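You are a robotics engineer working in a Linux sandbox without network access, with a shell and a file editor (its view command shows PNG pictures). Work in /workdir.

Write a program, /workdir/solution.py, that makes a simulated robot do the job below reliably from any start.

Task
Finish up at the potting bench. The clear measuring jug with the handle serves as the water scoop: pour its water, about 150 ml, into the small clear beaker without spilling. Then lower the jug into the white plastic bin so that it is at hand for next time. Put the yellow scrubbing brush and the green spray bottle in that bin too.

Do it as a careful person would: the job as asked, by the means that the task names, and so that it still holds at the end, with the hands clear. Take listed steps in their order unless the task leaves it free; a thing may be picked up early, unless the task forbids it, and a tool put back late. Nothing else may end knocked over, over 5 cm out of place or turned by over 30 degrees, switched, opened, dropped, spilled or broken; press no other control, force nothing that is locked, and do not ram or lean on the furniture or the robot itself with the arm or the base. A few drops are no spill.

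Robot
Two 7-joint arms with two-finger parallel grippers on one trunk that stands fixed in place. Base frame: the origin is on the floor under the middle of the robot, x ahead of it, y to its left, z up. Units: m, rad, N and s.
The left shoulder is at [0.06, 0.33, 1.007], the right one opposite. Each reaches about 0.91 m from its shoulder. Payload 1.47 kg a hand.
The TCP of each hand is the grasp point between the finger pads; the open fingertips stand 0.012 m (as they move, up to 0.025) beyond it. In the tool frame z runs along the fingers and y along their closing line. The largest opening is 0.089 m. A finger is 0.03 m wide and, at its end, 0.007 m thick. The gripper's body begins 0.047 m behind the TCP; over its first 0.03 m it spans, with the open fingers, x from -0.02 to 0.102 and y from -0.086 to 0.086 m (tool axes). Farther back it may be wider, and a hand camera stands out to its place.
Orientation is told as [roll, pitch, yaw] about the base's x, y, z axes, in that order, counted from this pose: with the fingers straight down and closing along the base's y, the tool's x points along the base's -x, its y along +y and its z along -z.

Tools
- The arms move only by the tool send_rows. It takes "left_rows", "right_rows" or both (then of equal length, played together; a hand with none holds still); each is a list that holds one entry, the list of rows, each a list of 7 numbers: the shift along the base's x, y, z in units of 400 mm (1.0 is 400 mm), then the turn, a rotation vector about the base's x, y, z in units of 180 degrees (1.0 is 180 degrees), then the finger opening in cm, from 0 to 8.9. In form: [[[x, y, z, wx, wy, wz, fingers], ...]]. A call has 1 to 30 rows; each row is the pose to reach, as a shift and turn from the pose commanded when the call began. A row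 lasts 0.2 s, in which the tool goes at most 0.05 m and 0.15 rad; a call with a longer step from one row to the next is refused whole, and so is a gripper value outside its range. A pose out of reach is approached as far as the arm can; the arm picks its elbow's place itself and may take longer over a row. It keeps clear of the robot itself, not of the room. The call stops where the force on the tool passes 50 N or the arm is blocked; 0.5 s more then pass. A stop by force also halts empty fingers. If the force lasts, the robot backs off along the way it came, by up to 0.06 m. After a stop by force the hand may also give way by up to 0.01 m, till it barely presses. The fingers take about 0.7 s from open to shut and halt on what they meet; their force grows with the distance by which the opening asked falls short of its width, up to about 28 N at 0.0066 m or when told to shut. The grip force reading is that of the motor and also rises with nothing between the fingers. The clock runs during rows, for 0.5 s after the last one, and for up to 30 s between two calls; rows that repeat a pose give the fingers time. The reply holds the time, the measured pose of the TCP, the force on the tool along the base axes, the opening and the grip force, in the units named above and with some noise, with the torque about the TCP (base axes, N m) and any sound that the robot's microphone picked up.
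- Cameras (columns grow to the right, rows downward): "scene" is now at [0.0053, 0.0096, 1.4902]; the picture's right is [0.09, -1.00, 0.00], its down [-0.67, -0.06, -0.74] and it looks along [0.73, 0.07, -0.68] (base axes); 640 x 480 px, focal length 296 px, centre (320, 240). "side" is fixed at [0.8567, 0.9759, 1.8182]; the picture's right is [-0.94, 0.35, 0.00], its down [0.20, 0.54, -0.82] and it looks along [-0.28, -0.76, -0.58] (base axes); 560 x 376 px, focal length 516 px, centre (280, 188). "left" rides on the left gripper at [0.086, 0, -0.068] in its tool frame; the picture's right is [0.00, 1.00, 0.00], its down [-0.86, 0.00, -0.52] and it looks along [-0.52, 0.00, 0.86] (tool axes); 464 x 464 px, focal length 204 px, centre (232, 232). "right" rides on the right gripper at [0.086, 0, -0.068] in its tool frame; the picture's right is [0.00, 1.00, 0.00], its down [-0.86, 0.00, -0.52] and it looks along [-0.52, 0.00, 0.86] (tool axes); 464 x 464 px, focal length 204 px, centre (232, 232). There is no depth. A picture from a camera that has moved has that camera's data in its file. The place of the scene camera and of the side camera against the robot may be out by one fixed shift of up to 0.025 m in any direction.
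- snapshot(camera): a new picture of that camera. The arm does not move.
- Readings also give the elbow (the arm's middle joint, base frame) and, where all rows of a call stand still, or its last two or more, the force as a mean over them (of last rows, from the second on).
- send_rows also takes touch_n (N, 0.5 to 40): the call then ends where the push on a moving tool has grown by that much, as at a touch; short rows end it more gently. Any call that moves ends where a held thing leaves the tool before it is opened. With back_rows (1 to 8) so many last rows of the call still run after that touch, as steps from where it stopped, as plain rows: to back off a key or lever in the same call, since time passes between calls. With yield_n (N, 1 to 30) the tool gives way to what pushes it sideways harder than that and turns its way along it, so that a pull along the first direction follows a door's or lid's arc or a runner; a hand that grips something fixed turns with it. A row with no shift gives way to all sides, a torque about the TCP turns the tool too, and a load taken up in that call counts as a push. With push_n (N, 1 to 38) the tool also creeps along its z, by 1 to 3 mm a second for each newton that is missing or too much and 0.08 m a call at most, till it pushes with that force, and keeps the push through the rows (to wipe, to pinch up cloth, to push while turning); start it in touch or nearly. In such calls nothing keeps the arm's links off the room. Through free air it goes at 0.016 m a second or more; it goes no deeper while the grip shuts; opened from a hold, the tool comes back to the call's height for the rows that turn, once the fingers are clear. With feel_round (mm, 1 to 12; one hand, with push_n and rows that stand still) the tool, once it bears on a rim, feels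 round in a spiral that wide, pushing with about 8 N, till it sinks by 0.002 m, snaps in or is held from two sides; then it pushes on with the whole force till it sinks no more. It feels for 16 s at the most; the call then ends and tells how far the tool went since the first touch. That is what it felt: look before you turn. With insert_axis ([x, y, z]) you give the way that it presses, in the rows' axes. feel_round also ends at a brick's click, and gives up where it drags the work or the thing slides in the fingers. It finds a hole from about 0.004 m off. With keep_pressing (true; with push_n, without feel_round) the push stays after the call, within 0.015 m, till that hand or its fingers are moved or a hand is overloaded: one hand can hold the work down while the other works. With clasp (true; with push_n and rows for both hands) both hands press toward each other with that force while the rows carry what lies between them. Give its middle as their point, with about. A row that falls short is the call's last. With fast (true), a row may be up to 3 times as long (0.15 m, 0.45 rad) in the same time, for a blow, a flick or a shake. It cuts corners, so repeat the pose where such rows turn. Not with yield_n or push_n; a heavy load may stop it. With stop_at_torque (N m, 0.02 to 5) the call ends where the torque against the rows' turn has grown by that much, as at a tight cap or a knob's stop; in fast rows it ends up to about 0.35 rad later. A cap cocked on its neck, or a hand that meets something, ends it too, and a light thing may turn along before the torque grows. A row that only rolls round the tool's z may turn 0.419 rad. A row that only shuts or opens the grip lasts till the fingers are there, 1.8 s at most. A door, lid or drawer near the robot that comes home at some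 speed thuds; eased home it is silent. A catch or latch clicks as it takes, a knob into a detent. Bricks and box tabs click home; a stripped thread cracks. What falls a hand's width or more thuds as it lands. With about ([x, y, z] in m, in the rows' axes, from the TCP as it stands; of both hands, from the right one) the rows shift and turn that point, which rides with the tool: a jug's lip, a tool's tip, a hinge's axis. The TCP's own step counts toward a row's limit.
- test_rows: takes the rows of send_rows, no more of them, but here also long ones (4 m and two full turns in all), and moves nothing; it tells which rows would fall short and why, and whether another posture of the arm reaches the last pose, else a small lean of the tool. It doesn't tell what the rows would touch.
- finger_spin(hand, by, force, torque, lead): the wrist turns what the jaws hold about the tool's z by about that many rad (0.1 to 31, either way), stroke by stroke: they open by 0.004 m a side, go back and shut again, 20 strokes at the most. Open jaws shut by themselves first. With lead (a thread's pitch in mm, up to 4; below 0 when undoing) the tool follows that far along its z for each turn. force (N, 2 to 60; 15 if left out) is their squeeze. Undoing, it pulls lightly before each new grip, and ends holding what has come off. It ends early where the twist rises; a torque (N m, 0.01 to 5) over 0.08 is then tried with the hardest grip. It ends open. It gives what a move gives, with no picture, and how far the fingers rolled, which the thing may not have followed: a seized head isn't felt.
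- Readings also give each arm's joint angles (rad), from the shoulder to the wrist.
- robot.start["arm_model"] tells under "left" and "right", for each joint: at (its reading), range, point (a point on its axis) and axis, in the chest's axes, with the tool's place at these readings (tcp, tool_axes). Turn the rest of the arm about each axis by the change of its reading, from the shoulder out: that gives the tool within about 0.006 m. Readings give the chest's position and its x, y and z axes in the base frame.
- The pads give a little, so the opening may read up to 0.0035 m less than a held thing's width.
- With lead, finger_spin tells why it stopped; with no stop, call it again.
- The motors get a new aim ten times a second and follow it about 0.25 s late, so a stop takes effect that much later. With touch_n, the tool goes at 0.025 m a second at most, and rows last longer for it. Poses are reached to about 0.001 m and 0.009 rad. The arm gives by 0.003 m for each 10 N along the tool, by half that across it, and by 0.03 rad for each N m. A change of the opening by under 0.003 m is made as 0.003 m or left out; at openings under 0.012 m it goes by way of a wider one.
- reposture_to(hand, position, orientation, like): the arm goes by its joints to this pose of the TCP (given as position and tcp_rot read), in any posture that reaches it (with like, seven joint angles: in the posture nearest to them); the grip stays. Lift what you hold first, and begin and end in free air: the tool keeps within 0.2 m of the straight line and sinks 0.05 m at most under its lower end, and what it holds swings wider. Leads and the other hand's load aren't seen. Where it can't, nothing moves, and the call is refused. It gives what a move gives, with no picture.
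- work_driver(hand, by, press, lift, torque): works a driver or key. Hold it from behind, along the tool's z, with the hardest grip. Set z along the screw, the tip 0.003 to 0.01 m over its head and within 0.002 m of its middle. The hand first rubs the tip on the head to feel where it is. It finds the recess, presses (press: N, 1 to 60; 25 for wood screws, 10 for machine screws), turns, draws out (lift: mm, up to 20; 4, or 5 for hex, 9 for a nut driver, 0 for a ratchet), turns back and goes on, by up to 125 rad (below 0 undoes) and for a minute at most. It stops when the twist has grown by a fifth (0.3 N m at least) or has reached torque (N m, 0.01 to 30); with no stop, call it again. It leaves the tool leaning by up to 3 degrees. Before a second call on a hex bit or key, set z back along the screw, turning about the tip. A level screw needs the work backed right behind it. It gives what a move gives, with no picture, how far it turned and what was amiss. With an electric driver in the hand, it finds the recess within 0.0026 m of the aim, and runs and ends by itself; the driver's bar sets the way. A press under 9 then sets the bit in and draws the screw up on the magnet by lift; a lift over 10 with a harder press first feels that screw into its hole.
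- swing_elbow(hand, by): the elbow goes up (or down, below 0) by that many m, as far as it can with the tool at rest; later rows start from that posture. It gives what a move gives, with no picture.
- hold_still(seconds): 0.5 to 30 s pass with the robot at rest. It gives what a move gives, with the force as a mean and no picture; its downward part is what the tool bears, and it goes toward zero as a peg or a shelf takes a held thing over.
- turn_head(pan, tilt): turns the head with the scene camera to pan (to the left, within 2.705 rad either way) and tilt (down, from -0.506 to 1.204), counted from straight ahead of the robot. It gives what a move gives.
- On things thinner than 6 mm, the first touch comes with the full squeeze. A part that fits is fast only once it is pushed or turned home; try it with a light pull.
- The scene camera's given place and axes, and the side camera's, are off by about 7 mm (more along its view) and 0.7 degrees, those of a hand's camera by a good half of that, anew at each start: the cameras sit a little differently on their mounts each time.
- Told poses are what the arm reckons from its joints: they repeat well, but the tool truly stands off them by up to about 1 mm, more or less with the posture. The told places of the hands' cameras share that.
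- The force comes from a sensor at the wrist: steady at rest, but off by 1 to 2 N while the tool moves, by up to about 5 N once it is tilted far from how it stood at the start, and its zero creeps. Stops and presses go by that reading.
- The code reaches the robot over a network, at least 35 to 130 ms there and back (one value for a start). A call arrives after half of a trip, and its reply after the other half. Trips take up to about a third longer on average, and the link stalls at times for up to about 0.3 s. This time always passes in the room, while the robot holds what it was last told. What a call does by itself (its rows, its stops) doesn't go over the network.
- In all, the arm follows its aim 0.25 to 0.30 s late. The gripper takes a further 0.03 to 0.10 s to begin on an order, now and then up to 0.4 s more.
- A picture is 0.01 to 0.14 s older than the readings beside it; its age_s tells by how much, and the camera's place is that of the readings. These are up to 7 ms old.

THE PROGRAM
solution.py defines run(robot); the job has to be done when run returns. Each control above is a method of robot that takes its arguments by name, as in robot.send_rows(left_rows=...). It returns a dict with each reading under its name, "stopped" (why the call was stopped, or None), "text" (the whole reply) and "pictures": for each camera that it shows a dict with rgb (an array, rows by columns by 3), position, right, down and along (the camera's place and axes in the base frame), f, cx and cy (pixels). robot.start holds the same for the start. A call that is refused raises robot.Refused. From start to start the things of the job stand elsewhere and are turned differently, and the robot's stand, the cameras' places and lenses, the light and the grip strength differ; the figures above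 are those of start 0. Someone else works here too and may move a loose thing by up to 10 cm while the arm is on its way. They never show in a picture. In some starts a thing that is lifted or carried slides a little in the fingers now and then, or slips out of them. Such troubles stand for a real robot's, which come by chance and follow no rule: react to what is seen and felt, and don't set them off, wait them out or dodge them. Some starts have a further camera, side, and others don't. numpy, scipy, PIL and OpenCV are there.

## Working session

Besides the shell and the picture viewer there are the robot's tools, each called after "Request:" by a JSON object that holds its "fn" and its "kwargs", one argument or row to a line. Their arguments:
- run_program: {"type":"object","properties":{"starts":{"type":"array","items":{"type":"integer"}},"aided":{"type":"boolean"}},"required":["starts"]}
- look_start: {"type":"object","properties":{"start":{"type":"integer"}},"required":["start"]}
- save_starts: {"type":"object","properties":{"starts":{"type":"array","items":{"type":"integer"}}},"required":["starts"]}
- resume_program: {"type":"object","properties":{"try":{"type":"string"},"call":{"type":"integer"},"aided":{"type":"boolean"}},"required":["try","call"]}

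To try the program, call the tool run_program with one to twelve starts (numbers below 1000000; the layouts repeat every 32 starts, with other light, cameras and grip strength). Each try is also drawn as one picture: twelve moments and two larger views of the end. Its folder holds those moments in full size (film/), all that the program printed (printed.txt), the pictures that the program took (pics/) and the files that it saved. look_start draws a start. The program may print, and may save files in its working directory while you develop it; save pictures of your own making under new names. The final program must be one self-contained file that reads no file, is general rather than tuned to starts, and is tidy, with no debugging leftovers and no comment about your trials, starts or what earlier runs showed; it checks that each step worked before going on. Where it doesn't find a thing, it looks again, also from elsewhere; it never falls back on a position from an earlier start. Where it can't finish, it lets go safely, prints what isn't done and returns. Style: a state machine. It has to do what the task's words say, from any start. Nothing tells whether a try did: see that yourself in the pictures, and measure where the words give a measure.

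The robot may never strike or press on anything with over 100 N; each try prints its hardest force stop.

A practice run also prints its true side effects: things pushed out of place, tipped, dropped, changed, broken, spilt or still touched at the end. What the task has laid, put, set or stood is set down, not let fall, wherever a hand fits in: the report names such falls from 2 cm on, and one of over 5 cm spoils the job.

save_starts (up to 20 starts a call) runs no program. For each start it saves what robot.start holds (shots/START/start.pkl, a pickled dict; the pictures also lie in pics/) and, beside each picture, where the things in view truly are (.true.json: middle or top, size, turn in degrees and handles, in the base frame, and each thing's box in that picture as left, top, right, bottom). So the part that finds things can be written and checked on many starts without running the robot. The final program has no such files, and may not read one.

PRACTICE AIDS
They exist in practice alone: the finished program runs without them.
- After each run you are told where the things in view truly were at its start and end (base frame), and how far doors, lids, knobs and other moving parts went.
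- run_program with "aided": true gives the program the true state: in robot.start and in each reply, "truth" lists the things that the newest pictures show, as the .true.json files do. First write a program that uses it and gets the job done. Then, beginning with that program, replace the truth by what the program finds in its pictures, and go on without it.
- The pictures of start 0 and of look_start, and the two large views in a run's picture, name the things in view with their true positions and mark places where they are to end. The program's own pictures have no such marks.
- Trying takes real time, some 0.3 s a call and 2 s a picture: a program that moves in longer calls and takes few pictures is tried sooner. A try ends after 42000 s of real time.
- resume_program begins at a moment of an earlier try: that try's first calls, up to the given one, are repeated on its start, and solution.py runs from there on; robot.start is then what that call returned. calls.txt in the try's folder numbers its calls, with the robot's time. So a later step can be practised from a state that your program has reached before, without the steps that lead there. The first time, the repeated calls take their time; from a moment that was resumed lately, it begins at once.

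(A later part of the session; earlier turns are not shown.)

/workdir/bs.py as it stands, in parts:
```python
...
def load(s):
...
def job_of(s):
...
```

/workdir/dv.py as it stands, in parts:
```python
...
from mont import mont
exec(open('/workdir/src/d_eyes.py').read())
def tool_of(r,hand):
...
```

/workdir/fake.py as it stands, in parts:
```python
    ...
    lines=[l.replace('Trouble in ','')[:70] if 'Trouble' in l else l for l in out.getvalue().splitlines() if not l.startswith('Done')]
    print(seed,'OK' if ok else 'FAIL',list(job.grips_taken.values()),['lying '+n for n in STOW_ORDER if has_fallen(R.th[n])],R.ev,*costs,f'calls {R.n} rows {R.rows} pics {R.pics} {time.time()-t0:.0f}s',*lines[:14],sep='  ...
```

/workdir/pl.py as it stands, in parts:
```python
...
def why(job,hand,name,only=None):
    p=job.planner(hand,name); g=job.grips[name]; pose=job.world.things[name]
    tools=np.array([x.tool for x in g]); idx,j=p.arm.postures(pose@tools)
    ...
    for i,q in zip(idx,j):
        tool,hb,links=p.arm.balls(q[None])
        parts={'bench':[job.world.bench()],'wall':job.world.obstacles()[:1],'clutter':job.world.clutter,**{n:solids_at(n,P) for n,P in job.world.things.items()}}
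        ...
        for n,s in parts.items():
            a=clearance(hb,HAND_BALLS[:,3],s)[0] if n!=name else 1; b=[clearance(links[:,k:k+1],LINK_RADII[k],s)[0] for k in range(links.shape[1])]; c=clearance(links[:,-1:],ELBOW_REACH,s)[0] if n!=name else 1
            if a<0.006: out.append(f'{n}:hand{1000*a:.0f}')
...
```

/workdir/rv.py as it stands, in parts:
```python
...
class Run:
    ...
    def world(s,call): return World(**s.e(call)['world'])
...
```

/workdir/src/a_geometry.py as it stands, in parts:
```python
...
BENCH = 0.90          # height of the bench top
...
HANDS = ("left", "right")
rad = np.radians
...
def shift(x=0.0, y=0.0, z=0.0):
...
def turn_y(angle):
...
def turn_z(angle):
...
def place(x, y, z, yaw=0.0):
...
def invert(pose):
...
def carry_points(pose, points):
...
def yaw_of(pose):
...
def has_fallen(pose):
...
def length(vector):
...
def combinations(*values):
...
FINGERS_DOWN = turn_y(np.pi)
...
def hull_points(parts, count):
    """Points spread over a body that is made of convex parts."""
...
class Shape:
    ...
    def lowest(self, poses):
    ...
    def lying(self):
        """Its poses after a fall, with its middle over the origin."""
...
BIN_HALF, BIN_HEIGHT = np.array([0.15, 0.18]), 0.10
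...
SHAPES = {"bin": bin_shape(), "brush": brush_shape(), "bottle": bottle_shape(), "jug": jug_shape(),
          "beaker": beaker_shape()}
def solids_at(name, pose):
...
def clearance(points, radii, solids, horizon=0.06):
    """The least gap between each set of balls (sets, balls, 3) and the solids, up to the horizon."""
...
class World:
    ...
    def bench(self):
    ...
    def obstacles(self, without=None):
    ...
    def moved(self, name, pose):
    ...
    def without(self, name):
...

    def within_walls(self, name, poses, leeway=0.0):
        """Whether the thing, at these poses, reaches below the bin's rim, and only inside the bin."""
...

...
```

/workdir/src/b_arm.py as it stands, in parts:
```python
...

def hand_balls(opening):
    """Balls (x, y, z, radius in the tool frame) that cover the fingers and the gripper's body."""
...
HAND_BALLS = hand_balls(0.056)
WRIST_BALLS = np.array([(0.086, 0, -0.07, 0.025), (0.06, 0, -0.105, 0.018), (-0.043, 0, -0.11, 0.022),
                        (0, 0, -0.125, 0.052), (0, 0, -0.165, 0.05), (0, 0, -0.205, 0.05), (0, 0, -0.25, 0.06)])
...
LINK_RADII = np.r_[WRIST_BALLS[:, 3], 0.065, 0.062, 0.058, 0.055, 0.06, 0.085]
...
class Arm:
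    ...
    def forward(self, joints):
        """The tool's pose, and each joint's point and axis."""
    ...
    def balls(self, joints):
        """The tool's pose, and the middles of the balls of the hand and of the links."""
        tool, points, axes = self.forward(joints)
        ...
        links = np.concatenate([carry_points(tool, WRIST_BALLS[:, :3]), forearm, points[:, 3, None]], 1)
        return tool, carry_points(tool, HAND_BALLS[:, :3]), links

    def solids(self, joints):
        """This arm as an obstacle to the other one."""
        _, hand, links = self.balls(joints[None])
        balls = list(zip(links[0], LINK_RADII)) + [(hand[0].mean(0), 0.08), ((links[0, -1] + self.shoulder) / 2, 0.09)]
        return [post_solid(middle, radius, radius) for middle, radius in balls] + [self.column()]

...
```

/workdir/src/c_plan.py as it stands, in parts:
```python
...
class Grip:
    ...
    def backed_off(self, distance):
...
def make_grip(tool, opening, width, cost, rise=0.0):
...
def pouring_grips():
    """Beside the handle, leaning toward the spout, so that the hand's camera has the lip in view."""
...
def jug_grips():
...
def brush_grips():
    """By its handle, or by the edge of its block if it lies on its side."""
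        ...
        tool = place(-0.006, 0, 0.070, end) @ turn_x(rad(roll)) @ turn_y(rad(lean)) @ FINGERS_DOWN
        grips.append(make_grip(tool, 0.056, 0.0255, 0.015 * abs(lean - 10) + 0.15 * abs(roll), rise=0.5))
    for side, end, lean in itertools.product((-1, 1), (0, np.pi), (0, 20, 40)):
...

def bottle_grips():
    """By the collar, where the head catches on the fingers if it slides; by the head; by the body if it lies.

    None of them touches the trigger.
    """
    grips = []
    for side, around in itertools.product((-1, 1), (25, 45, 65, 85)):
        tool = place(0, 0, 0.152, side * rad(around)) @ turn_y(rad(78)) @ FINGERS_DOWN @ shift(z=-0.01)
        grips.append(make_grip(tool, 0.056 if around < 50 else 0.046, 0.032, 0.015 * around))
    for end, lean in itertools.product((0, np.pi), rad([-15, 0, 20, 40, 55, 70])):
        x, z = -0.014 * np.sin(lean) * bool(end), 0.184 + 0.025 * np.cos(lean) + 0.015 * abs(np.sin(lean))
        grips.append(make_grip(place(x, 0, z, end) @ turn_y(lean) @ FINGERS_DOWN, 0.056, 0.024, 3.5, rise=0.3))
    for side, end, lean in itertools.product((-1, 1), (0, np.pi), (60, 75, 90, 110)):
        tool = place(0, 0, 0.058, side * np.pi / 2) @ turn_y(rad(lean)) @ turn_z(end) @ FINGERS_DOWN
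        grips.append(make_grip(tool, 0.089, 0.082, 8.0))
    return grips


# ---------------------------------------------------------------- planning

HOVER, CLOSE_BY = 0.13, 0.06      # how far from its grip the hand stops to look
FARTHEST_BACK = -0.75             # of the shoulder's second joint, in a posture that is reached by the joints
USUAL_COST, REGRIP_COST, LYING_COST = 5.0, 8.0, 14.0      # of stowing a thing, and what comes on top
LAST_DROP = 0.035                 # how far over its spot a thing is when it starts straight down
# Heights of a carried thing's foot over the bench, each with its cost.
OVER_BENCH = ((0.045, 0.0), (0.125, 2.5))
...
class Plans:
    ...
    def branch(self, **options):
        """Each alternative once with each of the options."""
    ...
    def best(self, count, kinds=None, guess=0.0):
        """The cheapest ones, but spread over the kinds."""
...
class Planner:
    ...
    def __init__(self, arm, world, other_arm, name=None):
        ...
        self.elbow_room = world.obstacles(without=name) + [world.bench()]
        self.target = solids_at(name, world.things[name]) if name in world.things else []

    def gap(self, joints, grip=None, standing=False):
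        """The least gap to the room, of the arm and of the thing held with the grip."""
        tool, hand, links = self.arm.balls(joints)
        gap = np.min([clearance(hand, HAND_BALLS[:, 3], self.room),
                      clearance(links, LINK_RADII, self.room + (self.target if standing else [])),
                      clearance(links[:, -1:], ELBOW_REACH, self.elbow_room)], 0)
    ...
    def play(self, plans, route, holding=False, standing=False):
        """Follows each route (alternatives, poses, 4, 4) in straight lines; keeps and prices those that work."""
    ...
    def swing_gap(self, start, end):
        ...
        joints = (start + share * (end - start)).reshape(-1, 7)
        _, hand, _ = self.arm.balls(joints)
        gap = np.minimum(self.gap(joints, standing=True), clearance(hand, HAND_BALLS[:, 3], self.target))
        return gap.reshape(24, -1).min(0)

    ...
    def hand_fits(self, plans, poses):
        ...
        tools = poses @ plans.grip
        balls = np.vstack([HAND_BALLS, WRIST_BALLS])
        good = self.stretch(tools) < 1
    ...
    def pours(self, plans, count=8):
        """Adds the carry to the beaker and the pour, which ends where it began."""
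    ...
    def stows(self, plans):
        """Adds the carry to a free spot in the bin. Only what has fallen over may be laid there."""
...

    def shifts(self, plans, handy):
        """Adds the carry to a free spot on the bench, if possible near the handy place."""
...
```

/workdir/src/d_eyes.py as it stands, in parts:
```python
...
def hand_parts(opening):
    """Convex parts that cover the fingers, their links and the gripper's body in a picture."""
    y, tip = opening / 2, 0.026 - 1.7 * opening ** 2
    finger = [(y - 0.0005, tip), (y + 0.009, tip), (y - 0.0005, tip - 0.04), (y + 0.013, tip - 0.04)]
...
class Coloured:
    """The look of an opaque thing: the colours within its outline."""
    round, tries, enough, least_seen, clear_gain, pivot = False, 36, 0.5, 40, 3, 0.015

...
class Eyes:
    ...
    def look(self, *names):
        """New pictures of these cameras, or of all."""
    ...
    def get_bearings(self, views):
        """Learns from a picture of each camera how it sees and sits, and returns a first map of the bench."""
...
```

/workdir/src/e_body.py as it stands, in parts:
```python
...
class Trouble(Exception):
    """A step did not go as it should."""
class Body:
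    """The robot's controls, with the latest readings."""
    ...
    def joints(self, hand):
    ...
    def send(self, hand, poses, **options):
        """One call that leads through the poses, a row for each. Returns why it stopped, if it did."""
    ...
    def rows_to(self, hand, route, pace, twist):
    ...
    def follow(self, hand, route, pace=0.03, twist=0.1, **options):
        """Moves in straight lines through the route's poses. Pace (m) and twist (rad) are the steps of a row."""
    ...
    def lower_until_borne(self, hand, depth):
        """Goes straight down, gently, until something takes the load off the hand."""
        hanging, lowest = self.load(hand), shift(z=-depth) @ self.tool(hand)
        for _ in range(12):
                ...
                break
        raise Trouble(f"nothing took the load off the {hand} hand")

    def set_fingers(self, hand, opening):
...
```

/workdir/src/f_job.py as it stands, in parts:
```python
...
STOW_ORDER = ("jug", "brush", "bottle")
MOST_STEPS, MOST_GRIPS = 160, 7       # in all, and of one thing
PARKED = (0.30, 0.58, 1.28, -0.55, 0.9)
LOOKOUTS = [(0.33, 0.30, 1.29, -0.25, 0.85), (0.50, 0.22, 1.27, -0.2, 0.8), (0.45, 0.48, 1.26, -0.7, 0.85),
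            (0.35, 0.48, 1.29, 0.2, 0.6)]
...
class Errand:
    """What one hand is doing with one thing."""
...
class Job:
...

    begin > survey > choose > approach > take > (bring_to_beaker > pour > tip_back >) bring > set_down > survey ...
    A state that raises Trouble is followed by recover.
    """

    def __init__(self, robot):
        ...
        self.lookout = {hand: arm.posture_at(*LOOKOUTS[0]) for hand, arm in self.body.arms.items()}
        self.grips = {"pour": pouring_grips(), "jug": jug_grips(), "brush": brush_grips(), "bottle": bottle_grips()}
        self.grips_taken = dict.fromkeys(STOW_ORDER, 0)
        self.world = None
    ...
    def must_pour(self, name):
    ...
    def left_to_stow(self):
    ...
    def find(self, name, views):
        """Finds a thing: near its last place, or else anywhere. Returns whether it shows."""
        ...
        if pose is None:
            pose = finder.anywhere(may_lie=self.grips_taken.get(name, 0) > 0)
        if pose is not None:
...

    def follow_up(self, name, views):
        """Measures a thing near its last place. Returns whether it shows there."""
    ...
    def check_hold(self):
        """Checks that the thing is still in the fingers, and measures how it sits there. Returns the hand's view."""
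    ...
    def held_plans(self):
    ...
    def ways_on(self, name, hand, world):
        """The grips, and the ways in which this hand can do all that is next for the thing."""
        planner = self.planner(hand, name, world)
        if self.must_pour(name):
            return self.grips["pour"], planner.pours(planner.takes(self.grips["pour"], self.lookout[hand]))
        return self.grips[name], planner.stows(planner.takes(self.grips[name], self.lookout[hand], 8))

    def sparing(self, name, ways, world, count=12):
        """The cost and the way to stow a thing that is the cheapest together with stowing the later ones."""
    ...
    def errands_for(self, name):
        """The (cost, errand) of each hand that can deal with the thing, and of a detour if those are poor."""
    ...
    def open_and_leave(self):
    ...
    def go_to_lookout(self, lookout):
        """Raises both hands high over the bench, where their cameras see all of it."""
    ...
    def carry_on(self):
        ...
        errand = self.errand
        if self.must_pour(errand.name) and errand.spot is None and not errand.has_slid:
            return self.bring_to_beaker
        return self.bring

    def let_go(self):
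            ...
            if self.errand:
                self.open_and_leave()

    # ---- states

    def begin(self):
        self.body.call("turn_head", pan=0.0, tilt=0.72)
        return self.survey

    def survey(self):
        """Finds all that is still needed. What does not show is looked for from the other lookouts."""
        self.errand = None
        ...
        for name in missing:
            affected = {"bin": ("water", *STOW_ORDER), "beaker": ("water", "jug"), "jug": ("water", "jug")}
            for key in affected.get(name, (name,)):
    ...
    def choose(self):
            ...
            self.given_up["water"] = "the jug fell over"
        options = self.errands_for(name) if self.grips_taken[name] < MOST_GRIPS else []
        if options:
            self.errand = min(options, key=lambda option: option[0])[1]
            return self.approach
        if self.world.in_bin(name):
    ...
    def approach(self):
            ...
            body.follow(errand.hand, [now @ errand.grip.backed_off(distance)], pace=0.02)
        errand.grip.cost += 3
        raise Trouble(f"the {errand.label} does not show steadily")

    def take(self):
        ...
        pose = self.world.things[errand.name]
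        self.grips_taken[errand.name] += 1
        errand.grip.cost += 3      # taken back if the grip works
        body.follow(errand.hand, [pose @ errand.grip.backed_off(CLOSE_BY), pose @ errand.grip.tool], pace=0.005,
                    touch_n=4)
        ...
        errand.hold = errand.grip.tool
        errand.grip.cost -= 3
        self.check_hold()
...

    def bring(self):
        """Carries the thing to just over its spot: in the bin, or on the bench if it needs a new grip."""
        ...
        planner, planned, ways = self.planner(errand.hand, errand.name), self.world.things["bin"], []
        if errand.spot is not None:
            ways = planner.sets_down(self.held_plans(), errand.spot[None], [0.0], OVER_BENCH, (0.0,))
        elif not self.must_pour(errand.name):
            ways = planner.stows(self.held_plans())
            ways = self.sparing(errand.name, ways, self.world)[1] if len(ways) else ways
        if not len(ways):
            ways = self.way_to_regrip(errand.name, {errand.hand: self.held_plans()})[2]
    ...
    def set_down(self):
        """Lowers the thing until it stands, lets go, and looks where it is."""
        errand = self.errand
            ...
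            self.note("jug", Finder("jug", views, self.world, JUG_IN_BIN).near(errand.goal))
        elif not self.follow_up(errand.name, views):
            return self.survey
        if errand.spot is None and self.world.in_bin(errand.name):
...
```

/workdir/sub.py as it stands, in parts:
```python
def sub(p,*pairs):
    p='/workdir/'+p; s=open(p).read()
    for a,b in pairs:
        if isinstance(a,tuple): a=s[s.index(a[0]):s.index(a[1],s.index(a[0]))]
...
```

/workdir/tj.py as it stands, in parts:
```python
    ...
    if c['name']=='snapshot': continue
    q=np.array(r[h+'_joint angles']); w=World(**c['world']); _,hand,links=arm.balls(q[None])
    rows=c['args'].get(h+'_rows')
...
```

```bash
cd /workdir && export OMP_NUM_THREADS=1 && python3 - <<'EOF'
from sub import sub
sub('src/b_arm.py',
(("def hand_balls(opening):","WRIST_BALLS ="),'''def finger_tip(opening):
    """How far the fingers reach beyond the TCP."""
    return 0.026 - 1.7 * opening ** 2


def hand_balls(opening):
    """Balls (x, y, z, radius in the tool frame) that cover the fingers and the gripper's body."""
    y = opening / 2
    balls = [(x, side * (y + 0.005), z, 0.006) for side in (-1, 1) for x in (-0.01, 0.01)
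             for z in finger_tip(opening) - np.array([0.004, 0.021, 0.038])]
    for side in (-1, 1):
        balls += [(0, side * (y + 0.014), -0.04, 0.016), (0, side * (y + 0.026), -0.064, 0.017),
                  (0, side * 0.035, -0.09, 0.033)]
    return np.array(balls)


HALF_OPEN, WIDE_OPEN = 0.056, 0.089
'''),
('''        """The tool's pose, and the middles of the balls of the hand and of the links."""''','''        """The tool's pose, and the middles of the balls of the links."""'''),
("return tool, carry_points(tool, HAND_BALLS[:, :3]), links","return tool, links"),
('''        _, hand, links = self.balls(joints[None])
        balls = list(zip(links[0], LINK_RADII)) + [(hand[0].mean(0), 0.08), ((links[0, -1] + self.shoulder) / 2, 0.09)]
''','''        (tool,), (links,) = self.balls(joints[None])
        hand, upper_arm = (tool @ shift(z=-0.02))[:3, 3], (links[-1] + self.shoulder) / 2
        balls = [*zip(links, LINK_RADII), (hand, 0.08), (upper_arm, 0.09)]
'''))
sub('src/d_eyes.py',("y, tip = opening / 2, 0.026 - 1.7 * opening ** 2","y, tip = opening / 2, finger_tip(opening)"))
sub('src/c_plan.py',
(("def bottle_grips():","# ---------------------------------------------------------------- planning"),'''def bottle_grips():
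    """By the collar, where the head catches on the fingers if it slides, or by the head. All spare the trigger."""
    grips = []
    for side, around, lean in itertools.product((-1, 1), (25, 45, 65, 85, 100), (66, 78)):
        height = 0.152 - 0.0006 * (78 - lean)
        tool = place(0, 0, height, side * rad(around)) @ turn_y(rad(lean)) @ FINGERS_DOWN @ shift(z=-0.01)
        cost = 0.015 * around + 0.1 * max(around - 85, 0) + 0.05 * (78 - lean)
        grips.append(make_grip(tool, HALF_OPEN if around < 50 else 0.046, 0.032, cost))
    for end, lean in itertools.product((0, np.pi), rad([-15, 0, 20, 40, 55, 70, 82])):
        x, z = -0.016 * np.sin(lean) * bool(end), 0.184 + 0.025 * np.cos(lean) + 0.015 * abs(np.sin(lean))
        grips.append(make_grip(place(x, 0, z, end) @ turn_y(lean) @ FINGERS_DOWN, HALF_OPEN, 0.024, 3.5, rise=0.3))
    return grips


def lying_bottle_grips():
    """Across its body, round its centre of weight."""
    grips = []
    for side, end, lean, roll in itertools.product((-1, 1), (0, np.pi), (52, 70, 90, 110, 125), (0, -20, 20)):
        over = place(0, 0, 0.058, side * np.pi / 2) @ shift(x=0.005) @ turn_z(rad(roll))
        tool = over @ turn_y(rad(lean)) @ turn_z(end) @ FINGERS_DOWN
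        grips.append(make_grip(tool, WIDE_OPEN, 0.081, 0.02 * abs(lean - 80) + 0.1 * abs(roll)))
    return grips


'''),
("grips.append(make_grip(tool, 0.056, 0.0255,","grips.append(make_grip(tool, HALF_OPEN, 0.0255,"),
('''        self.target = solids_at(name, world.things[name]) if name in world.things else []
''','''        self.target = solids_at(name, world.things[name]) if name in world.things else []
        self.hand = hand_balls(WIDE_OPEN if world.kind_of(name) == "lying bottle" else HALF_OPEN)

    def hand_gap(self, tools, solids):
        return clearance(carry_points(tools, self.hand[:, :3]), self.hand[:, 3], solids)
'''),
('''        tool, hand, links = self.arm.balls(joints)
        gap = np.min([clearance(hand, HAND_BALLS[:, 3], self.room),
''','''        tool, links = self.arm.balls(joints)
        gap = np.min([self.hand_gap(tool, self.room),
'''),
('''        _, hand, _ = self.arm.balls(joints)
        gap = np.minimum(self.gap(joints, standing=True), clearance(hand, HAND_BALLS[:, 3], self.target))
''','''        gap = np.minimum(self.gap(joints, standing=True), self.hand_gap(self.arm.forward(joints)[0], self.target))
'''),
("np.vstack([HAND_BALLS, WRIST_BALLS])","np.vstack([self.hand, WRIST_BALLS])"))
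sub('src/a_geometry.py',('''    def within_walls(''','''    def kind_of(self, name):
        """What a thing counts as when it is gripped."""
        lies = name == "bottle" and name in self.things and has_fallen(self.things[name])
        return "lying bottle" if lies else name

    def within_walls('''))
sub('src/f_job.py',
('''        self.grips = {"pour": pouring_grips(), "jug": jug_grips(), "brush": brush_grips(), "bottle": bottle_grips()}
''','''        self.grips = {"pour": pouring_grips(), "jug": jug_grips(), "brush": brush_grips(), "bottle": bottle_grips(),
                      "lying bottle": lying_bottle_grips()}
'''))
EOF
grep -n "self.grips\[" src/f_job.py
cat > gc.py <<'EOF'
from rv import *
parts=dict(zip('body shoulder neck collar trigger nozzle head tail'.split(),[p for _,p in SHAPES['bottle'].parts]))
pts={n:hull_points([p],300) for n,p in parts.items()}
def boxd(P,lo,hi): return length(np.maximum(np.maximum(lo-P,P-hi),0)).min()
for g in bottle_grips()[10:]+lying_bottle_grips()[:30]:
    out={}
    for n,P in pts.items():
        d=1
        for back,op in [(b,g.opening) for b in np.linspace(0,0.06,13)]+[(0,o) for o in np.linspace(g.opening,g.width,6)]*(n in('trigger','nozzle','tail') and g.width!=0.024):
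            L=carry_points(invert(g.backed_off(back)),P); L[:,1]=abs(L[:,1]); y=op/2; t=finger_tip(op)-0.001
            d=min(d,boxd(L,np.array([-.015,y,t-.02]),np.array([.015,y+.008,t])),boxd(L,np.array([-.015,y,t-.04]),np.array([.015,y+.011,t-.02])),boxd(L,np.array([-.015,y,-.047]),np.array([.015,y+.02,t-.04])),boxd(L,np.array([-.02,0,-.08]),np.array([.03,.086,-.047])))
        if d<0.006: out[n]=round(1000*d,1)
    print(g.tool[:3,3],g.tool[:3,2].round(2),out)
EOF
python3 gc.py
```

```text
179:            return self.grips["pour"], planner.pours(planner.takes(self.grips["pour"], self.lookout[hand]))
180:        return self.grips[name], planner.stows(planner.takes(self.grips[name], self.lookout[hand], 8))
198:        takes = planner.takes(self.grips[name], self.lookout[hand], 8)
232:            takes = {hand: self.planner(hand, name).takes(self.grips[name], self.lookout[hand], 10) for hand in HANDS}
236:                options.append((cost + 4, Errand(name, hand, self.grips[name][way.choice], way.hover, way.goal)))
[0.008 0.004 0.149] [-0.83 -0.39 -0.41] {'head': np.float64(3.3), 'tail': np.float64(1.1)}
[0.009 0.004 0.154] [-0.89 -0.41 -0.21] {'tail': np.float64(2.8)}
[0.006 0.006 0.149] [-0.65 -0.65 -0.41] {'tail': np.float64(0.6)}
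[0.007 0.007 0.154] [-0.69 -0.69 -0.21] {'tail': np.float64(2.4)}
[0.004 0.008 0.149] [-0.39 -0.83 -0.41] {'trigger': np.float64(5.7), 'tail': np.float64(3.8)}
[0.004 0.009 0.154] [-0.41 -0.89 -0.21] {'trigger': np.float64(4.9), 'tail': np.float64(4.0)}
[0.001 0.009 0.149] [-0.08 -0.91 -0.41] {'trigger': np.float64(4.9)}
[0.001 0.01  0.154] [-0.09 -0.97 -0.21] {}
[-0.002  0.009  0.149] [ 0.16 -0.9  -0.41] {'trigger': np.float64(3.1)}
[-0.002  0.01   0.154] [ 0.17 -0.96 -0.21] {'trigger': np.float64(2.5)}
[0.    0.    0.212] [ 0.26  0.   -0.97] {}
[0.    0.    0.209] [ 0.  0. -1.] {}
[0.    0.    0.213] [-0.34  0.   -0.94] {}
[0.    0.    0.213] [-0.64  0.   -0.77] {}
[0.    0.    0.211] [-0.82  0.   -0.57] {}
[0.    0.    0.207] [-0.94  0.   -0.34] {}
[0.    0.    0.202] [-0.99  0.   -0.14] {}
[0.004 0.    0.212] [-0.26  0.   -0.97] {}
[0.    0.    0.209] [-0.  0. -1.] {}
[-0.005  0.     0.213] [ 0.34 -0.   -0.94] {}
[-0.01   0.     0.213] [ 0.64 -0.   -0.77] {}
[-0.013  0.     0.211] [ 0.82 -0.   -0.57] {'nozzle': np.float64(5.1)}
[-0.015  0.     0.207] [ 0.94 -0.   -0.34] {'nozzle': np.float64(2.7)}
[-0.016  0.     0.202] [ 0.99 -0.   -0.14] {'nozzle': np.float64(3.6)}
[ 0.    -0.005  0.058] [-0.    0.79 -0.62] {'body': np.float64(3.5), 'shoulder': np.float64(3.5)}
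[ 0.    -0.005  0.058] [ 0.27  0.74 -0.62] {'body': np.float64(4.1), 'shoulder': np.float64(3.9)}
[ 0.    -0.005  0.058] [-0.27  0.74 -0.62] {'body': np.float64(3.8), 'shoulder': np.float64(3.8)}
[ 0.    -0.005  0.058] [-0.    0.94 -0.34] {'body': np.float64(3.5), 'shoulder': np.float64(3.5)}
[ 0.    -0.005  0.058] [ 0.32  0.88 -0.34] {'body': np.float64(4.1), 'shoulder': np.float64(3.9)}
[ 0.    -0.005  0.058] [-0.32  0.88 -0.34] {'body': np.float64(3.8), 'shoulder': np.float64(3.8)}
[ 0.    -0.005  0.058] [-0.  1. -0.] {'body': np.float64(3.5), 'shoulder': np.float64(3.5)}
[ 0.    -0.005  0.058] [ 0.34  0.94 -0.  ] {'body': np.float64(4.1), 'shoulder': np.float64(3.9)}
[ 0.    -0.005  0.058] [-0.34  0.94 -0.  ] {'body': np.float64(3.8), 'shoulder': np.float64(3.8)}
[ 0.    -0.005  0.058] [-0.    0.94  0.34] {'body': np.float64(3.5), 'shoulder': np.float64(3.5)}
[ 0.    -0.005  0.058] [0.32 0.88 0.34] {'body': np.float64(4.1), 'shoulder': np.float64(3.9)}
[ 0.    -0.005  0.058] [-0.32  0.88  0.34] {'body': np.float64(3.8), 'shoulder': np.float64(3.8)}
[ 0.    -0.005  0.058] [-0.    0.82  0.57] {'body': np.float64(3.5), 'shoulder': np.float64(3.5)}
[ 0.    -0.005  0.058] [0.28 0.77 0.57] {'body': np.float64(4.1), 'shoulder': np.float64(3.9)}
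[ 0.    -0.005  0.058] [-0.28  0.77  0.57] {'body': np.float64(3.8), 'shoulder': np.float64(3.8)}
[ 0.    -0.005  0.058] [-0.    0.79 -0.62] {'body': np.float64(3.5), 'shoulder': np.float64(3.5)}
[ 0.    -0.005  0.058] [ 0.27  0.74 -0.62] {'body': np.float64(4.1), 'shoulder': np.float64(3.9)}
[ 0.    -0.005  0.058] [-0.27  0.74 -0.62] {'body': np.float64(3.8), 'shoulder': np.float64(3.8)}
[ 0.    -0.005  0.058] [-0.    0.94 -0.34] {'body': np.float64(3.5), 'shoulder': np.float64(3.5)}
[ 0.    -0.005  0.058] [ 0.32  0.88 -0.34] {'body': np.float64(4.1), 'shoulder': np.float64(3.9)}
[ 0.    -0.005  0.058] [-0.32  0.88 -0.34] {'body': np.float64(3.8), 'shoulder': np.float64(3.8)}
[ 0.    -0.005  0.058] [-0.  1. -0.] {'body': np.float64(3.5), 'shoulder': np.float64(3.5)}
[ 0.    -0.005  0.058] [ 0.34  0.94 -0.  ] {'body': np.float64(4.1), 'shoulder': np.float64(3.9)}
[ 0.    -0.005  0.058] [-0.34  0.94 -0.  ] {'body': np.float64(3.8), 'shoulder': np.float64(3.8)}
[ 0.    -0.005  0.058] [-0.    0.94  0.34] {'body': np.float64(3.5), 'shoulder': np.float64(3.5)}
[ 0.    -0.005  0.058] [0.32 0.88 0.34] {'body': np.float64(4.1), 'shoulder': np.float64(3.9)}
[ 0.    -0.005  0.058] [-0.32  0.88  0.34] {'body': np.float64(3.8), 'shoulder': np.float64(3.8)}
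[ 0.    -0.005  0.058] [-0.    0.82  0.57] {'body': np.float64(1.5), 'shoulder': np.float64(3.5)}
[ 0.    -0.005  0.058] [0.28 0.77 0.57] {'body': np.float64(0.0), 'shoulder': np.float64(3.9)}
[ 0.    -0.005  0.058] [-0.28  0.77  0.57] {'body': np.float64(0.0), 'shoulder': np.float64(3.8)}
```

```bash
cd /workdir && export OMP_NUM_THREADS=1 && python3 - <<'EOF'
from sub import sub
sub('src/c_plan.py',
('''    for side, around, lean in itertools.product((-1, 1), (25, 45, 65, 85, 100), (66, 78)):
''','''    angles = [(25, 78), (45, 78), *itertools.product((65, 85, 100), (66, 78))]
    for side, (around, lean) in itertools.product((-1, 1), angles):
'''),
("x, z = -0.016 * np.sin","x, z = -0.018 * np.sin"),
("(52, 70, 90, 110, 125)","(52, 70, 90, 105, 118)"),
('''    def shifts(self, plans, handy):''','''    def low_moves(self, plans):
        """Adds a straight carry close over the bench, to where a fall from higher up would do little harm."""
        tool = self.arm.forward(plans.joints)[0][0]
        thing = tool @ invert(plans.grip[0])
        x, y = combinations(*[np.linspace(-0.24, 0.24, 17)] * 2)
        moves = shift(x, y, BENCH + OVER_BENCH[0][0] - SHAPES[self.name].lowest(thing))
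        middles = carry_points(moves @ thing, SHAPES[self.name].middle)[:, 0, :2]
        off_edge = self.world.front + 0.2 - middles[:, 0]
        on_beaker = 0.2 - length(middles - self.world.things.get("beaker", np.eye(4))[:2, 3])
        out_of_reach = length(np.abs(middles) - np.abs(self.arm.shoulder[:2])) - EASY_REACH
        plans = plans.branch(via=moves @ tool)
        plans.cost = plans.cost + 25 * np.maximum([off_edge, on_beaker, out_of_reach], 0).sum(0) + 4 * np.hypot(x, y)
        return self.play(plans, plans.via[:, None], holding=True).best(6)

    def shifts(self, plans, handy):'''),
('''LAST_DROP = 0.035 ''','''EASY_REACH = 0.60                 # from a shoulder, for a thing that lies on the bench
LAST_DROP = 0.035 '''))
sub('src/d_eyes.py',("False, 36, 0.5, 40, 3, 0.015","False, 36, 0.4, 40, 3, 0.015"))
sub('src/e_body.py',
(('''        hanging, lowest = self.load(hand)''','''        raise Trouble(f"nothing took'''),'''        hanging, lowest, last_touch = self.load(hand), shift(z=-depth) @ self.tool(hand), np.inf
        for _ in range(12):
            stopped = self.send(hand, self.rows_to(hand, [lowest], 0.002, 0.1)[:30], touch_n=3.5)
            if stopped and "blocked" in stopped:
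                break
            if stopped:
                self.send(hand, [shift(z=-0.0012) @ self.tool(hand)])
                if hanging - self.load(hand) > 1.5 or last_touch - self.tool(hand)[2, 3] < 0.0008:
                    return
                last_touch = self.tool(hand)[2, 3]
            if self.tool(hand)[2, 3] < lowest[2, 3] + 0.002:
                break
'''),
("until something takes the load off the hand.","until something takes the load off the hand or stops it twice at one height."))
sub('src/f_job.py',
("MOST_STEPS, MOST_GRIPS = 160, 7       # in all, and of one thing","MOST_STEPS, MOST_ERRANDS = 240, 10        # in all, and for one thing"),
("self.grips_taken = dict.fromkeys(STOW_ORDER, 0)","self.errands_begun = dict.fromkeys(STOW_ORDER, 0)"),
("may_lie=self.grips_taken.get(name, 0) > 0","may_lie=self.errands_begun.get(name, 0) > 0"),
('''    def follow_up(self, name, views):''','''    def look_for(self, names):
        """Looks from one lookout after the other until these things have shown. Returns those that have not."""
        for lookout in LOOKOUTS:
            self.go_to_lookout(lookout)
            views = self.eyes.look()
            self.world = self.world or self.eyes.get_bearings(views)
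            names = [name for name in names if not self.find(name, views)]
            if not names:
                break
        if self.poured:
            self.follow_up("beaker", views)
        return names

    def follow_up(self, name, views):'''),
(('''        """Finds all that is still needed.''','''            affected = {'''),'''        """Finds all that is still needed."""
        self.errand = None
        for name in self.look_for(["bin", *self.left_to_stow()] + ["beaker"] * self.must_pour("jug")):
'''),
('''        planner = self.planner(hand, name, world)
        if self.must_pour(name):
            return self.grips["pour"], planner.pours(planner.takes(self.grips["pour"], self.lookout[hand]))
        return self.grips[name], planner.stows(planner.takes(self.grips[name], self.lookout[hand], 8))
''','''        planner = self.planner(hand, name, world)
        if self.must_pour(name):
            return self.grips["pour"], planner.pours(planner.takes(self.grips["pour"], self.lookout[hand]))
        grips = self.grips[world.kind_of(name)]
        return grips, planner.stows(planner.takes(grips, self.lookout[hand], 8))
'''),
("takes = planner.takes(self.grips[name], self.lookout[hand], 8)","takes = planner.takes(self.grips[world.kind_of(name)], self.lookout[hand], 8)"),
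('''            takes = {hand: self.planner(hand, name).takes(self.grips[name], self.lookout[hand], 10) for hand in HANDS}
''','''            grips = self.grips[self.world.kind_of(name)]
            takes = {hand: self.planner(hand, name).takes(grips, self.lookout[hand], 10) for hand in HANDS}
'''),
("Errand(name, hand, self.grips[name][way.choice], way.hover, way.goal)","Errand(name, hand, grips[way.choice], way.hover, way.goal)"),
('''        options = self.errands_for(name) if self.grips_taken[name] < MOST_GRIPS else []
        if options:
            self.errand = min(options, key=lambda option: option[0])[1]
''','''        options = self.errands_for(name) if self.errands_begun[name] < MOST_ERRANDS else []
        if options:
            self.errand = min(options, key=lambda option: option[0])[1]
            self.errands_begun[name] += 1
            self.errand.grip.cost += FAILED_COST      # taken back if the grip works
'''),
('''        errand.grip.cost += 3
        raise Trouble(f"the {errand.label} does not show steadily")''','''        raise Trouble(f"the {errand.label} does not show steadily")'''),
('''        self.grips_taken[errand.name] += 1
        errand.grip.cost += 3      # taken back if the grip works
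''',''),
("errand.grip.cost -= 3","errand.grip.cost -= FAILED_COST"),
('''        if self.must_pour(errand.name) and errand.spot is None and not errand.has_slid:
            return self.bring_to_beaker
        return self.bring
''','''        if errand.spot is not None:
            return self.bring
        if self.must_pour(errand.name):
            return self.bring if errand.has_slid else self.bring_to_beaker
        return self.draw_in
'''),
('''    def bring(self):''','''    def draw_in(self):
        """Before the thing is lifted over the bin's rim, it is carried low to a safe part of the bench."""
        errand = self.errand
        if SHAPES[errand.name].lowest(self.world.things[errand.name]) < BENCH + BIN_HEIGHT:
            planner = self.planner(errand.hand, errand.name)
            ways = planner.stows(planner.low_moves(self.held_plans()))
            if len(ways):
                self.body.follow(errand.hand, ways.via[:1], pace=0.02)
                self.check_hold()
        return self.bring

    def bring(self):'''),
('''        """Lowers the thing until it stands, lets go, and looks where it is."""''','''        """Lowers the thing until it stands, and lets go."""'''),
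('''        self.open_and_leave()
        views = self.eyes.look(errand.hand)
''','''        self.open_and_leave()
        return self.check_place

    def check_place(self):
        """Looks where the thing has come to stand: from close by, or else from the lookouts."""
        errand = self.errand
        views = self.eyes.look(errand.hand)
'''),
("        elif not self.follow_up(errand.name, views):\n","        elif not self.follow_up(errand.name, views) and self.look_for([errand.name]):\n"),
('''    begin > survey > choose > approach > take > (bring_to_beaker > pour > tip_back >) bring > set_down > survey ...
''','''    begin > survey > choose > approach > take > (bring_to_beaker > pour > tip_back >)
        draw_in > bring > set_down > check_place > survey ...
'''))
sub('src/c_plan.py',("# of stowing a thing, and what comes on top\n","# of stowing a thing, and what comes on top\nFAILED_COST = 2.5                 # of a grip, for each time that it has come to nothing\n"))
EOF
sed -i 's/job.grips_taken/job.errands_begun/; s/(.bottle.,bottle_grips())/("bottle",bottle_grips()+lying_bottle_grips())/' fake.py
sed -i 's/tool,hb,links=p.arm.balls(q\[None\])/tool,links=p.arm.balls(q[None])/; s/clearance(hb,HAND_BALLS\[:,3\],s)\[0\]/p.hand_gap(tool,s)[0]/; s/g=job.grips\[name\]/g=job.grips[job.world.kind_of(name)]/' pl.py; sed -i 's/_,hand,links=arm/_,links=arm/' tj.py
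./build.sh && cat > bs1.py <<'EOF'
from bs import *
mode,part=sys.argv[1],int(sys.argv[2]); rng=np.random.default_rng(part)
for s in range(part,32,2):
    job=job_of(s); job.times_emptied=1; job.water_out=1.5; job.stowed={'jug','brush'}
    w=job.world.without('jug').without('brush'); P=w.things['bottle']; out=[]
    for k in range(8):
        if mode=='stand': Q=place(P[0,3],P[1,3],BENCH,rad(45*k+11*s%45))
        else:
            while True:
                Q=place(*(P[:2,3]+rng.normal(0,0.08,2)-(0.05,0)),BENCH,rng.uniform(-3.2,3.2))@SHAPES['bottle'].lying()[k%2]
                if clearance(carry_points(Q,SHAPES['bottle'].points)[None],0.0,w.obstacles(without='bottle'))[0]>0.002 and not w.within_walls('bottle',Q): break
        job.world=w.moved('bottle',Q); o=job.errands_for('bottle')
        c,e=min(o,key=lambda x:x[0]) if o else (99,None)
        G=job.grips[job.world.kind_of('bottle')]; gi=[i for i,g in enumerate(G) if e and g is e.grip]
        m=carry_points(Q,np.array([[0,0,0.058]]))[0]
        print(s,k,f'{length(np.abs(m[:2])-(0.06,0.33)):.2f} {c:.1f}',gi[0] if gi else -1,'regrip' if e and e.spot is not None else 'direct',round(np.degrees(yaw_of(Q))),flush=True)
EOF
(timeout 560 python3 bs1.py stand 0 > v/st0.txt &  timeout 560 python3 bs1.py stand 1 > v/st1.txt; wait); wc -l v/st?.txt; cat v/st?.txt | awk '$4>12' 
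```

```text
1953 ../solution.py
 128 v/st0.txt
 128 v/st1.txt
 256 total
```

```bash
cd /workdir && export OMP_NUM_THREADS=1 && cat v/st?.txt | awk '{print $5}' | sort -n | uniq -c | tr '\n' ' '; echo; cat v/st?.txt | sort -k4 -n | tail -8;  (timeout 560 python3 bs1.py lie 0 > v/li0.txt &  timeout 560 python3 bs1.py lie 1 > v/li1.txt; wait); wc -l v/li?.txt
```

```text
     32 0      42 1      15 3       1 4      21 5       6 7      35 8      46 9      11 11      24 13       4 15       2 27       1 28      16 29 
5 3 0.83 6.0 9 direct 145
5 0 0.83 6.3 29 direct 10
5 4 0.83 6.9 1 direct -170
30 7 0.84 7.2 29 direct -30
30 0 0.84 7.4 29 direct 15
30 4 0.84 8.8 0 direct -165
30 3 0.84 9.0 8 direct 150
7 0 0.86 10.4 29 regrip 32
 128 v/li0.txt
 128 v/li1.txt
 256 total
```

```bash
cd /workdir && python3 - <<'EOF'
import numpy as np
R=[l.split() for f in ('v/li0.txt','v/li1.txt') for l in open(f)]
d=np.array([float(r[2]) for r in R]); c=np.array([float(r[3]) for r in R]); rg=np.array([r[5]=='regrip' for r in R])
for lo in np.arange(0.35,0.95,0.05):
    m=(d>=lo)&(d<lo+0.05)
    if m.any(): print(f'{lo:.2f} n={m.sum()} ok={np.mean(c[m]<99):.2f} regrip={rg[m].mean():.2f} cost={np.median(c[m]):.1f}')
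print([ (r[0],r[1],r[2],r[6]) for r in R if float(r[3])>90 and float(r[2])<0.7])
EOF
```

```text
0.35 n=6 ok=1.00 regrip=0.17 cost=6.0
0.40 n=6 ok=1.00 regrip=0.17 cost=7.3
0.45 n=19 ok=1.00 regrip=0.16 cost=9.9
0.50 n=23 ok=0.96 regrip=0.39 cost=11.1
0.55 n=40 ok=0.82 regrip=0.33 cost=16.2
0.60 n=32 ok=0.88 regrip=0.31 cost=16.6
0.65 n=45 ok=0.80 regrip=0.49 cost=11.6
0.70 n=36 ok=0.50 regrip=0.36 cost=59.2
0.75 n=32 ok=0.53 regrip=0.50 cost=16.4
0.80 n=13 ok=0.46 regrip=0.46 cost=99.0
[('0', '1', '0.55', '151'), ('2', '0', '0.63', '-70'), ('2', '7', '0.67', '-178'), ('4', '1', '0.69', '84'), ('6', '5', '0.56', '134'), ('6', '7', '0.57', '133'), ('8', '0', '0.68', '-57'), ('8', '1', '0.67', '62'), ('8', '2', '0.67', '-122'), ('8', '3', '0.68', '23'), ('8', '6', '0.63', '-112'), ('12', '1', '0.65', '152'), ('20', '3', '0.59', '124'), ('26', '0', '0.55', '-111'), ('26', '5', '0.56', '41'), ('28', '6', '0.64', '-25'), ('3', '3', '0.68', '-15'), ('11', '0', '0.64', '-75'), ('11', '7', '0.68', '52'), ('19', '3', '0.56', '-85'), ('27', '3', '0.52', '136')]
```

```bash
cd /workdir && export OMP_NUM_THREADS=1 && (timeout 1500 python3 fake.py 0 $(seq 0 2 31) > v/f0.txt 2>&1 &  timeout 1500 python3 fake.py 0 $(seq 1 2 31) > v/f1.txt 2>&1; wait); cat v/f0.txt v/f1.txt | sort -n | cut -c1-200
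```

```text
0 OK [1, 1, 1] [] [] 1.3/7(1s) 2.2/5(1s) 1.6/2(0s) calls 90 rows 497 pics 42 13s
1 OK [1, 1, 1] [] [] 1.1/7(1s) 3.3/6(1s) 1.8/2(0s) calls 89 rows 505 pics 43 14s
2 OK [1, 1, 1] [] [] 2.5/8(2s) 1.5/5(1s) 2.9/3(0s) calls 90 rows 488 pics 43 13s
3 OK [1, 1, 1] [] [] 1.1/6(2s) 1.7/4(1s) 1.7/2(0s) calls 90 rows 511 pics 43 18s
4 OK [1, 1, 1] [] [] 2.1/11(1s) 3.4/7(1s) 2.0/2(0s) calls 87 rows 502 pics 43 7s
5 OK [1, 1, 1] [] [] 1.2/11(4s) 3.7/9(5s) 1.0/1(0s) calls 88 rows 506 pics 42 29s
6 OK [1, 1, 1] [] [] 1.9/10(2s) 2.3/8(1s) 1.3/1(0s) calls 93 rows 507 pics 43 22s
7 OK [1, 1, 1] [] [] 1.2/11(6s) 4.2/9(1s) 2.8/3(0s) calls 88 rows 503 pics 43 16s
8 OK [1, 1, 1] [] [] 4.6/11(2s) 2.5/6(1s) 2.5/2(0s) calls 90 rows 523 pics 43 12s
9 OK [1, 1, 1] [] [] 1.2/5(2s) 1.2/3(1s) 1.3/1(0s) calls 88 rows 468 pics 43 18s
10 OK [2, 1, 1] [] [] 1.3/5(3s) 1.6/3(1s) 1.1/1(0s) calls 111 rows 552 pics 54 25s
11 OK [1, 1, 1] [] [] 1.9/10(1s) 1.8/6(1s) 2.2/2(0s) calls 88 rows 483 pics 43 9s
12 OK [1, 1, 1] [] [] 1.8/7(3s) 2.0/5(2s) 1.6/2(0s) calls 90 rows 528 pics 42 23s
13 OK [1, 1, 1] [] [] 1.3/9(3s) 2.7/8(1s) 1.2/1(0s) calls 89 rows 482 pics 42 23s
14 OK [1, 1, 1] [] [] 2.1/7(2s) 1.2/5(0s) 2.5/2(0s) calls 89 rows 509 pics 43 17s
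15 OK [1, 1, 1] [] [] 1.5/8(3s) 1.6/7(1s) 2.3/2(0s) calls 89 rows 528 pics 43 17s
16 OK [1, 1, 1] [] [] 1.4/11(8s) 3.0/8(1s) 1.4/1(0s) calls 88 rows 501 pics 43 22s
17 OK [1, 1, 1] [] [] 1.2/9(2s) 1.6/4(1s) 1.3/1(0s) calls 88 rows 488 pics 43 19s
18 OK [1, 1, 1] [] [] 1.2/9(2s) 3.6/7(1s) 2.8/3(0s) calls 87 rows 491 pics 43 14s
19 OK [1, 1, 1] [] [] 1.1/7(3s) 1.5/5(1s) 1.9/2(0s) calls 90 rows 520 pics 43 22s
20 OK [1, 1, 1] [] [] 1.1/5(3s) 1.1/4(1s) 1.0/1(0s) calls 87 rows 474 pics 43 20s
21 OK [1, 1, 1] [] [] 1.6/11(2s) 6.3/9(1s) 2.0/2(0s) calls 88 rows 517 pics 43 14s
22 OK [1, 1, 1] [] [] 1.6/5(2s) 1.1/4(1s) 1.4/1(0s) calls 88 rows 478 pics 43 14s
23 OK [1, 1, 1] [] [] 3.5/10(2s) 2.5/5(1s) 2.2/2(0s) calls 88 rows 489 pics 43 15s
24 OK [1, 1, 1] [] [] 1.5/7(2s) 3.1/5(1s) 1.2/1(0s) calls 87 rows 502 pics 42 19s
25 OK [1, 1, 1] [] [] 1.1/7(2s) 1.8/6(1s) 1.6/2(0s) calls 89 rows 513 pics 43 17s
26 OK [1, 1, 1] [] [] 3.8/10(2s) 1.3/6(1s) 2.1/2(0s) calls 90 rows 517 pics 43 12s
27 OK [1, 1, 1] [] [] 1.7/7(2s) 1.1/5(1s) 1.6/2(0s) calls 89 rows 491 pics 43 14s
28 OK [1, 1, 1] [] [] 1.7/11(1s) 5.1/10(0s) 2.8/3(0s) calls 90 rows 506 pics 43 11s
29 OK [1, 1, 1] [] [] 1.1/9(2s) 5.4/7(1s) 1.2/1(0s) calls 87 rows 487 pics 43 15s
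30 OK [1, 1, 1] [] [] 1.7/11(21s) 2.3/9(5s) 1.1/1(0s) calls 89 rows 486 pics 43 51s
31 OK [1, 1, 1] [] [] 1.2/9(3s) 2.4/7(1s) 1.6/2(0s) calls 91 rows 544 pics 43 20s
```

```bash
cd /workdir && cat > src/z_drop.py <<'EOF'


import inspect
DROP = {"jug", "brush", "bottle"}
_follow = Body.follow
def follow(self, hand, route, **k):
    frame = inspect.stack(0)[1]
    job = frame.frame.f_locals.get('self'); e = getattr(job, 'errand', None)
    if frame.function == 'bring' and e.name in DROP and not job.must_pour(e.name) and e.spot is None and len(route) == 4:
        DROP.discard(e.name)
        rng = np.random.default_rng(int(abs(self.joints(hand)).sum() * 1000))
        poses = self.rows_to(hand, route, 0.025, 0.1)
        _follow(self, hand, poses[:rng.integers(2, max(3, int(0.7 * len(poses))))])
        print('drop', e.name, np.round(self.tool(hand)[:3, 3], 2), self.readings['time_s'])
        self.set_fingers(hand, 0.089 if e.name == 'bottle' else e.grip.opening); self.set_fingers(hand, 0.0)
        raise Trouble('let go for practice')
    return _follow(self, hand, route, **k)
Body.follow = follow
EOF
python3 - <<'EOF'
s=open('/workdir/build.sh').read()
s=s.replace(' *) cat',' drop) cat a_geometry.py b_arm.py c_plan.py e_body.py d_eyes.py f_job.py z_record.py z_drop.py > ../solution.py;;\n *) cat')
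open('/workdir/build.sh','w').write(s)
EOF
./build.sh drop
```

```text
2008 ../solution.py
```

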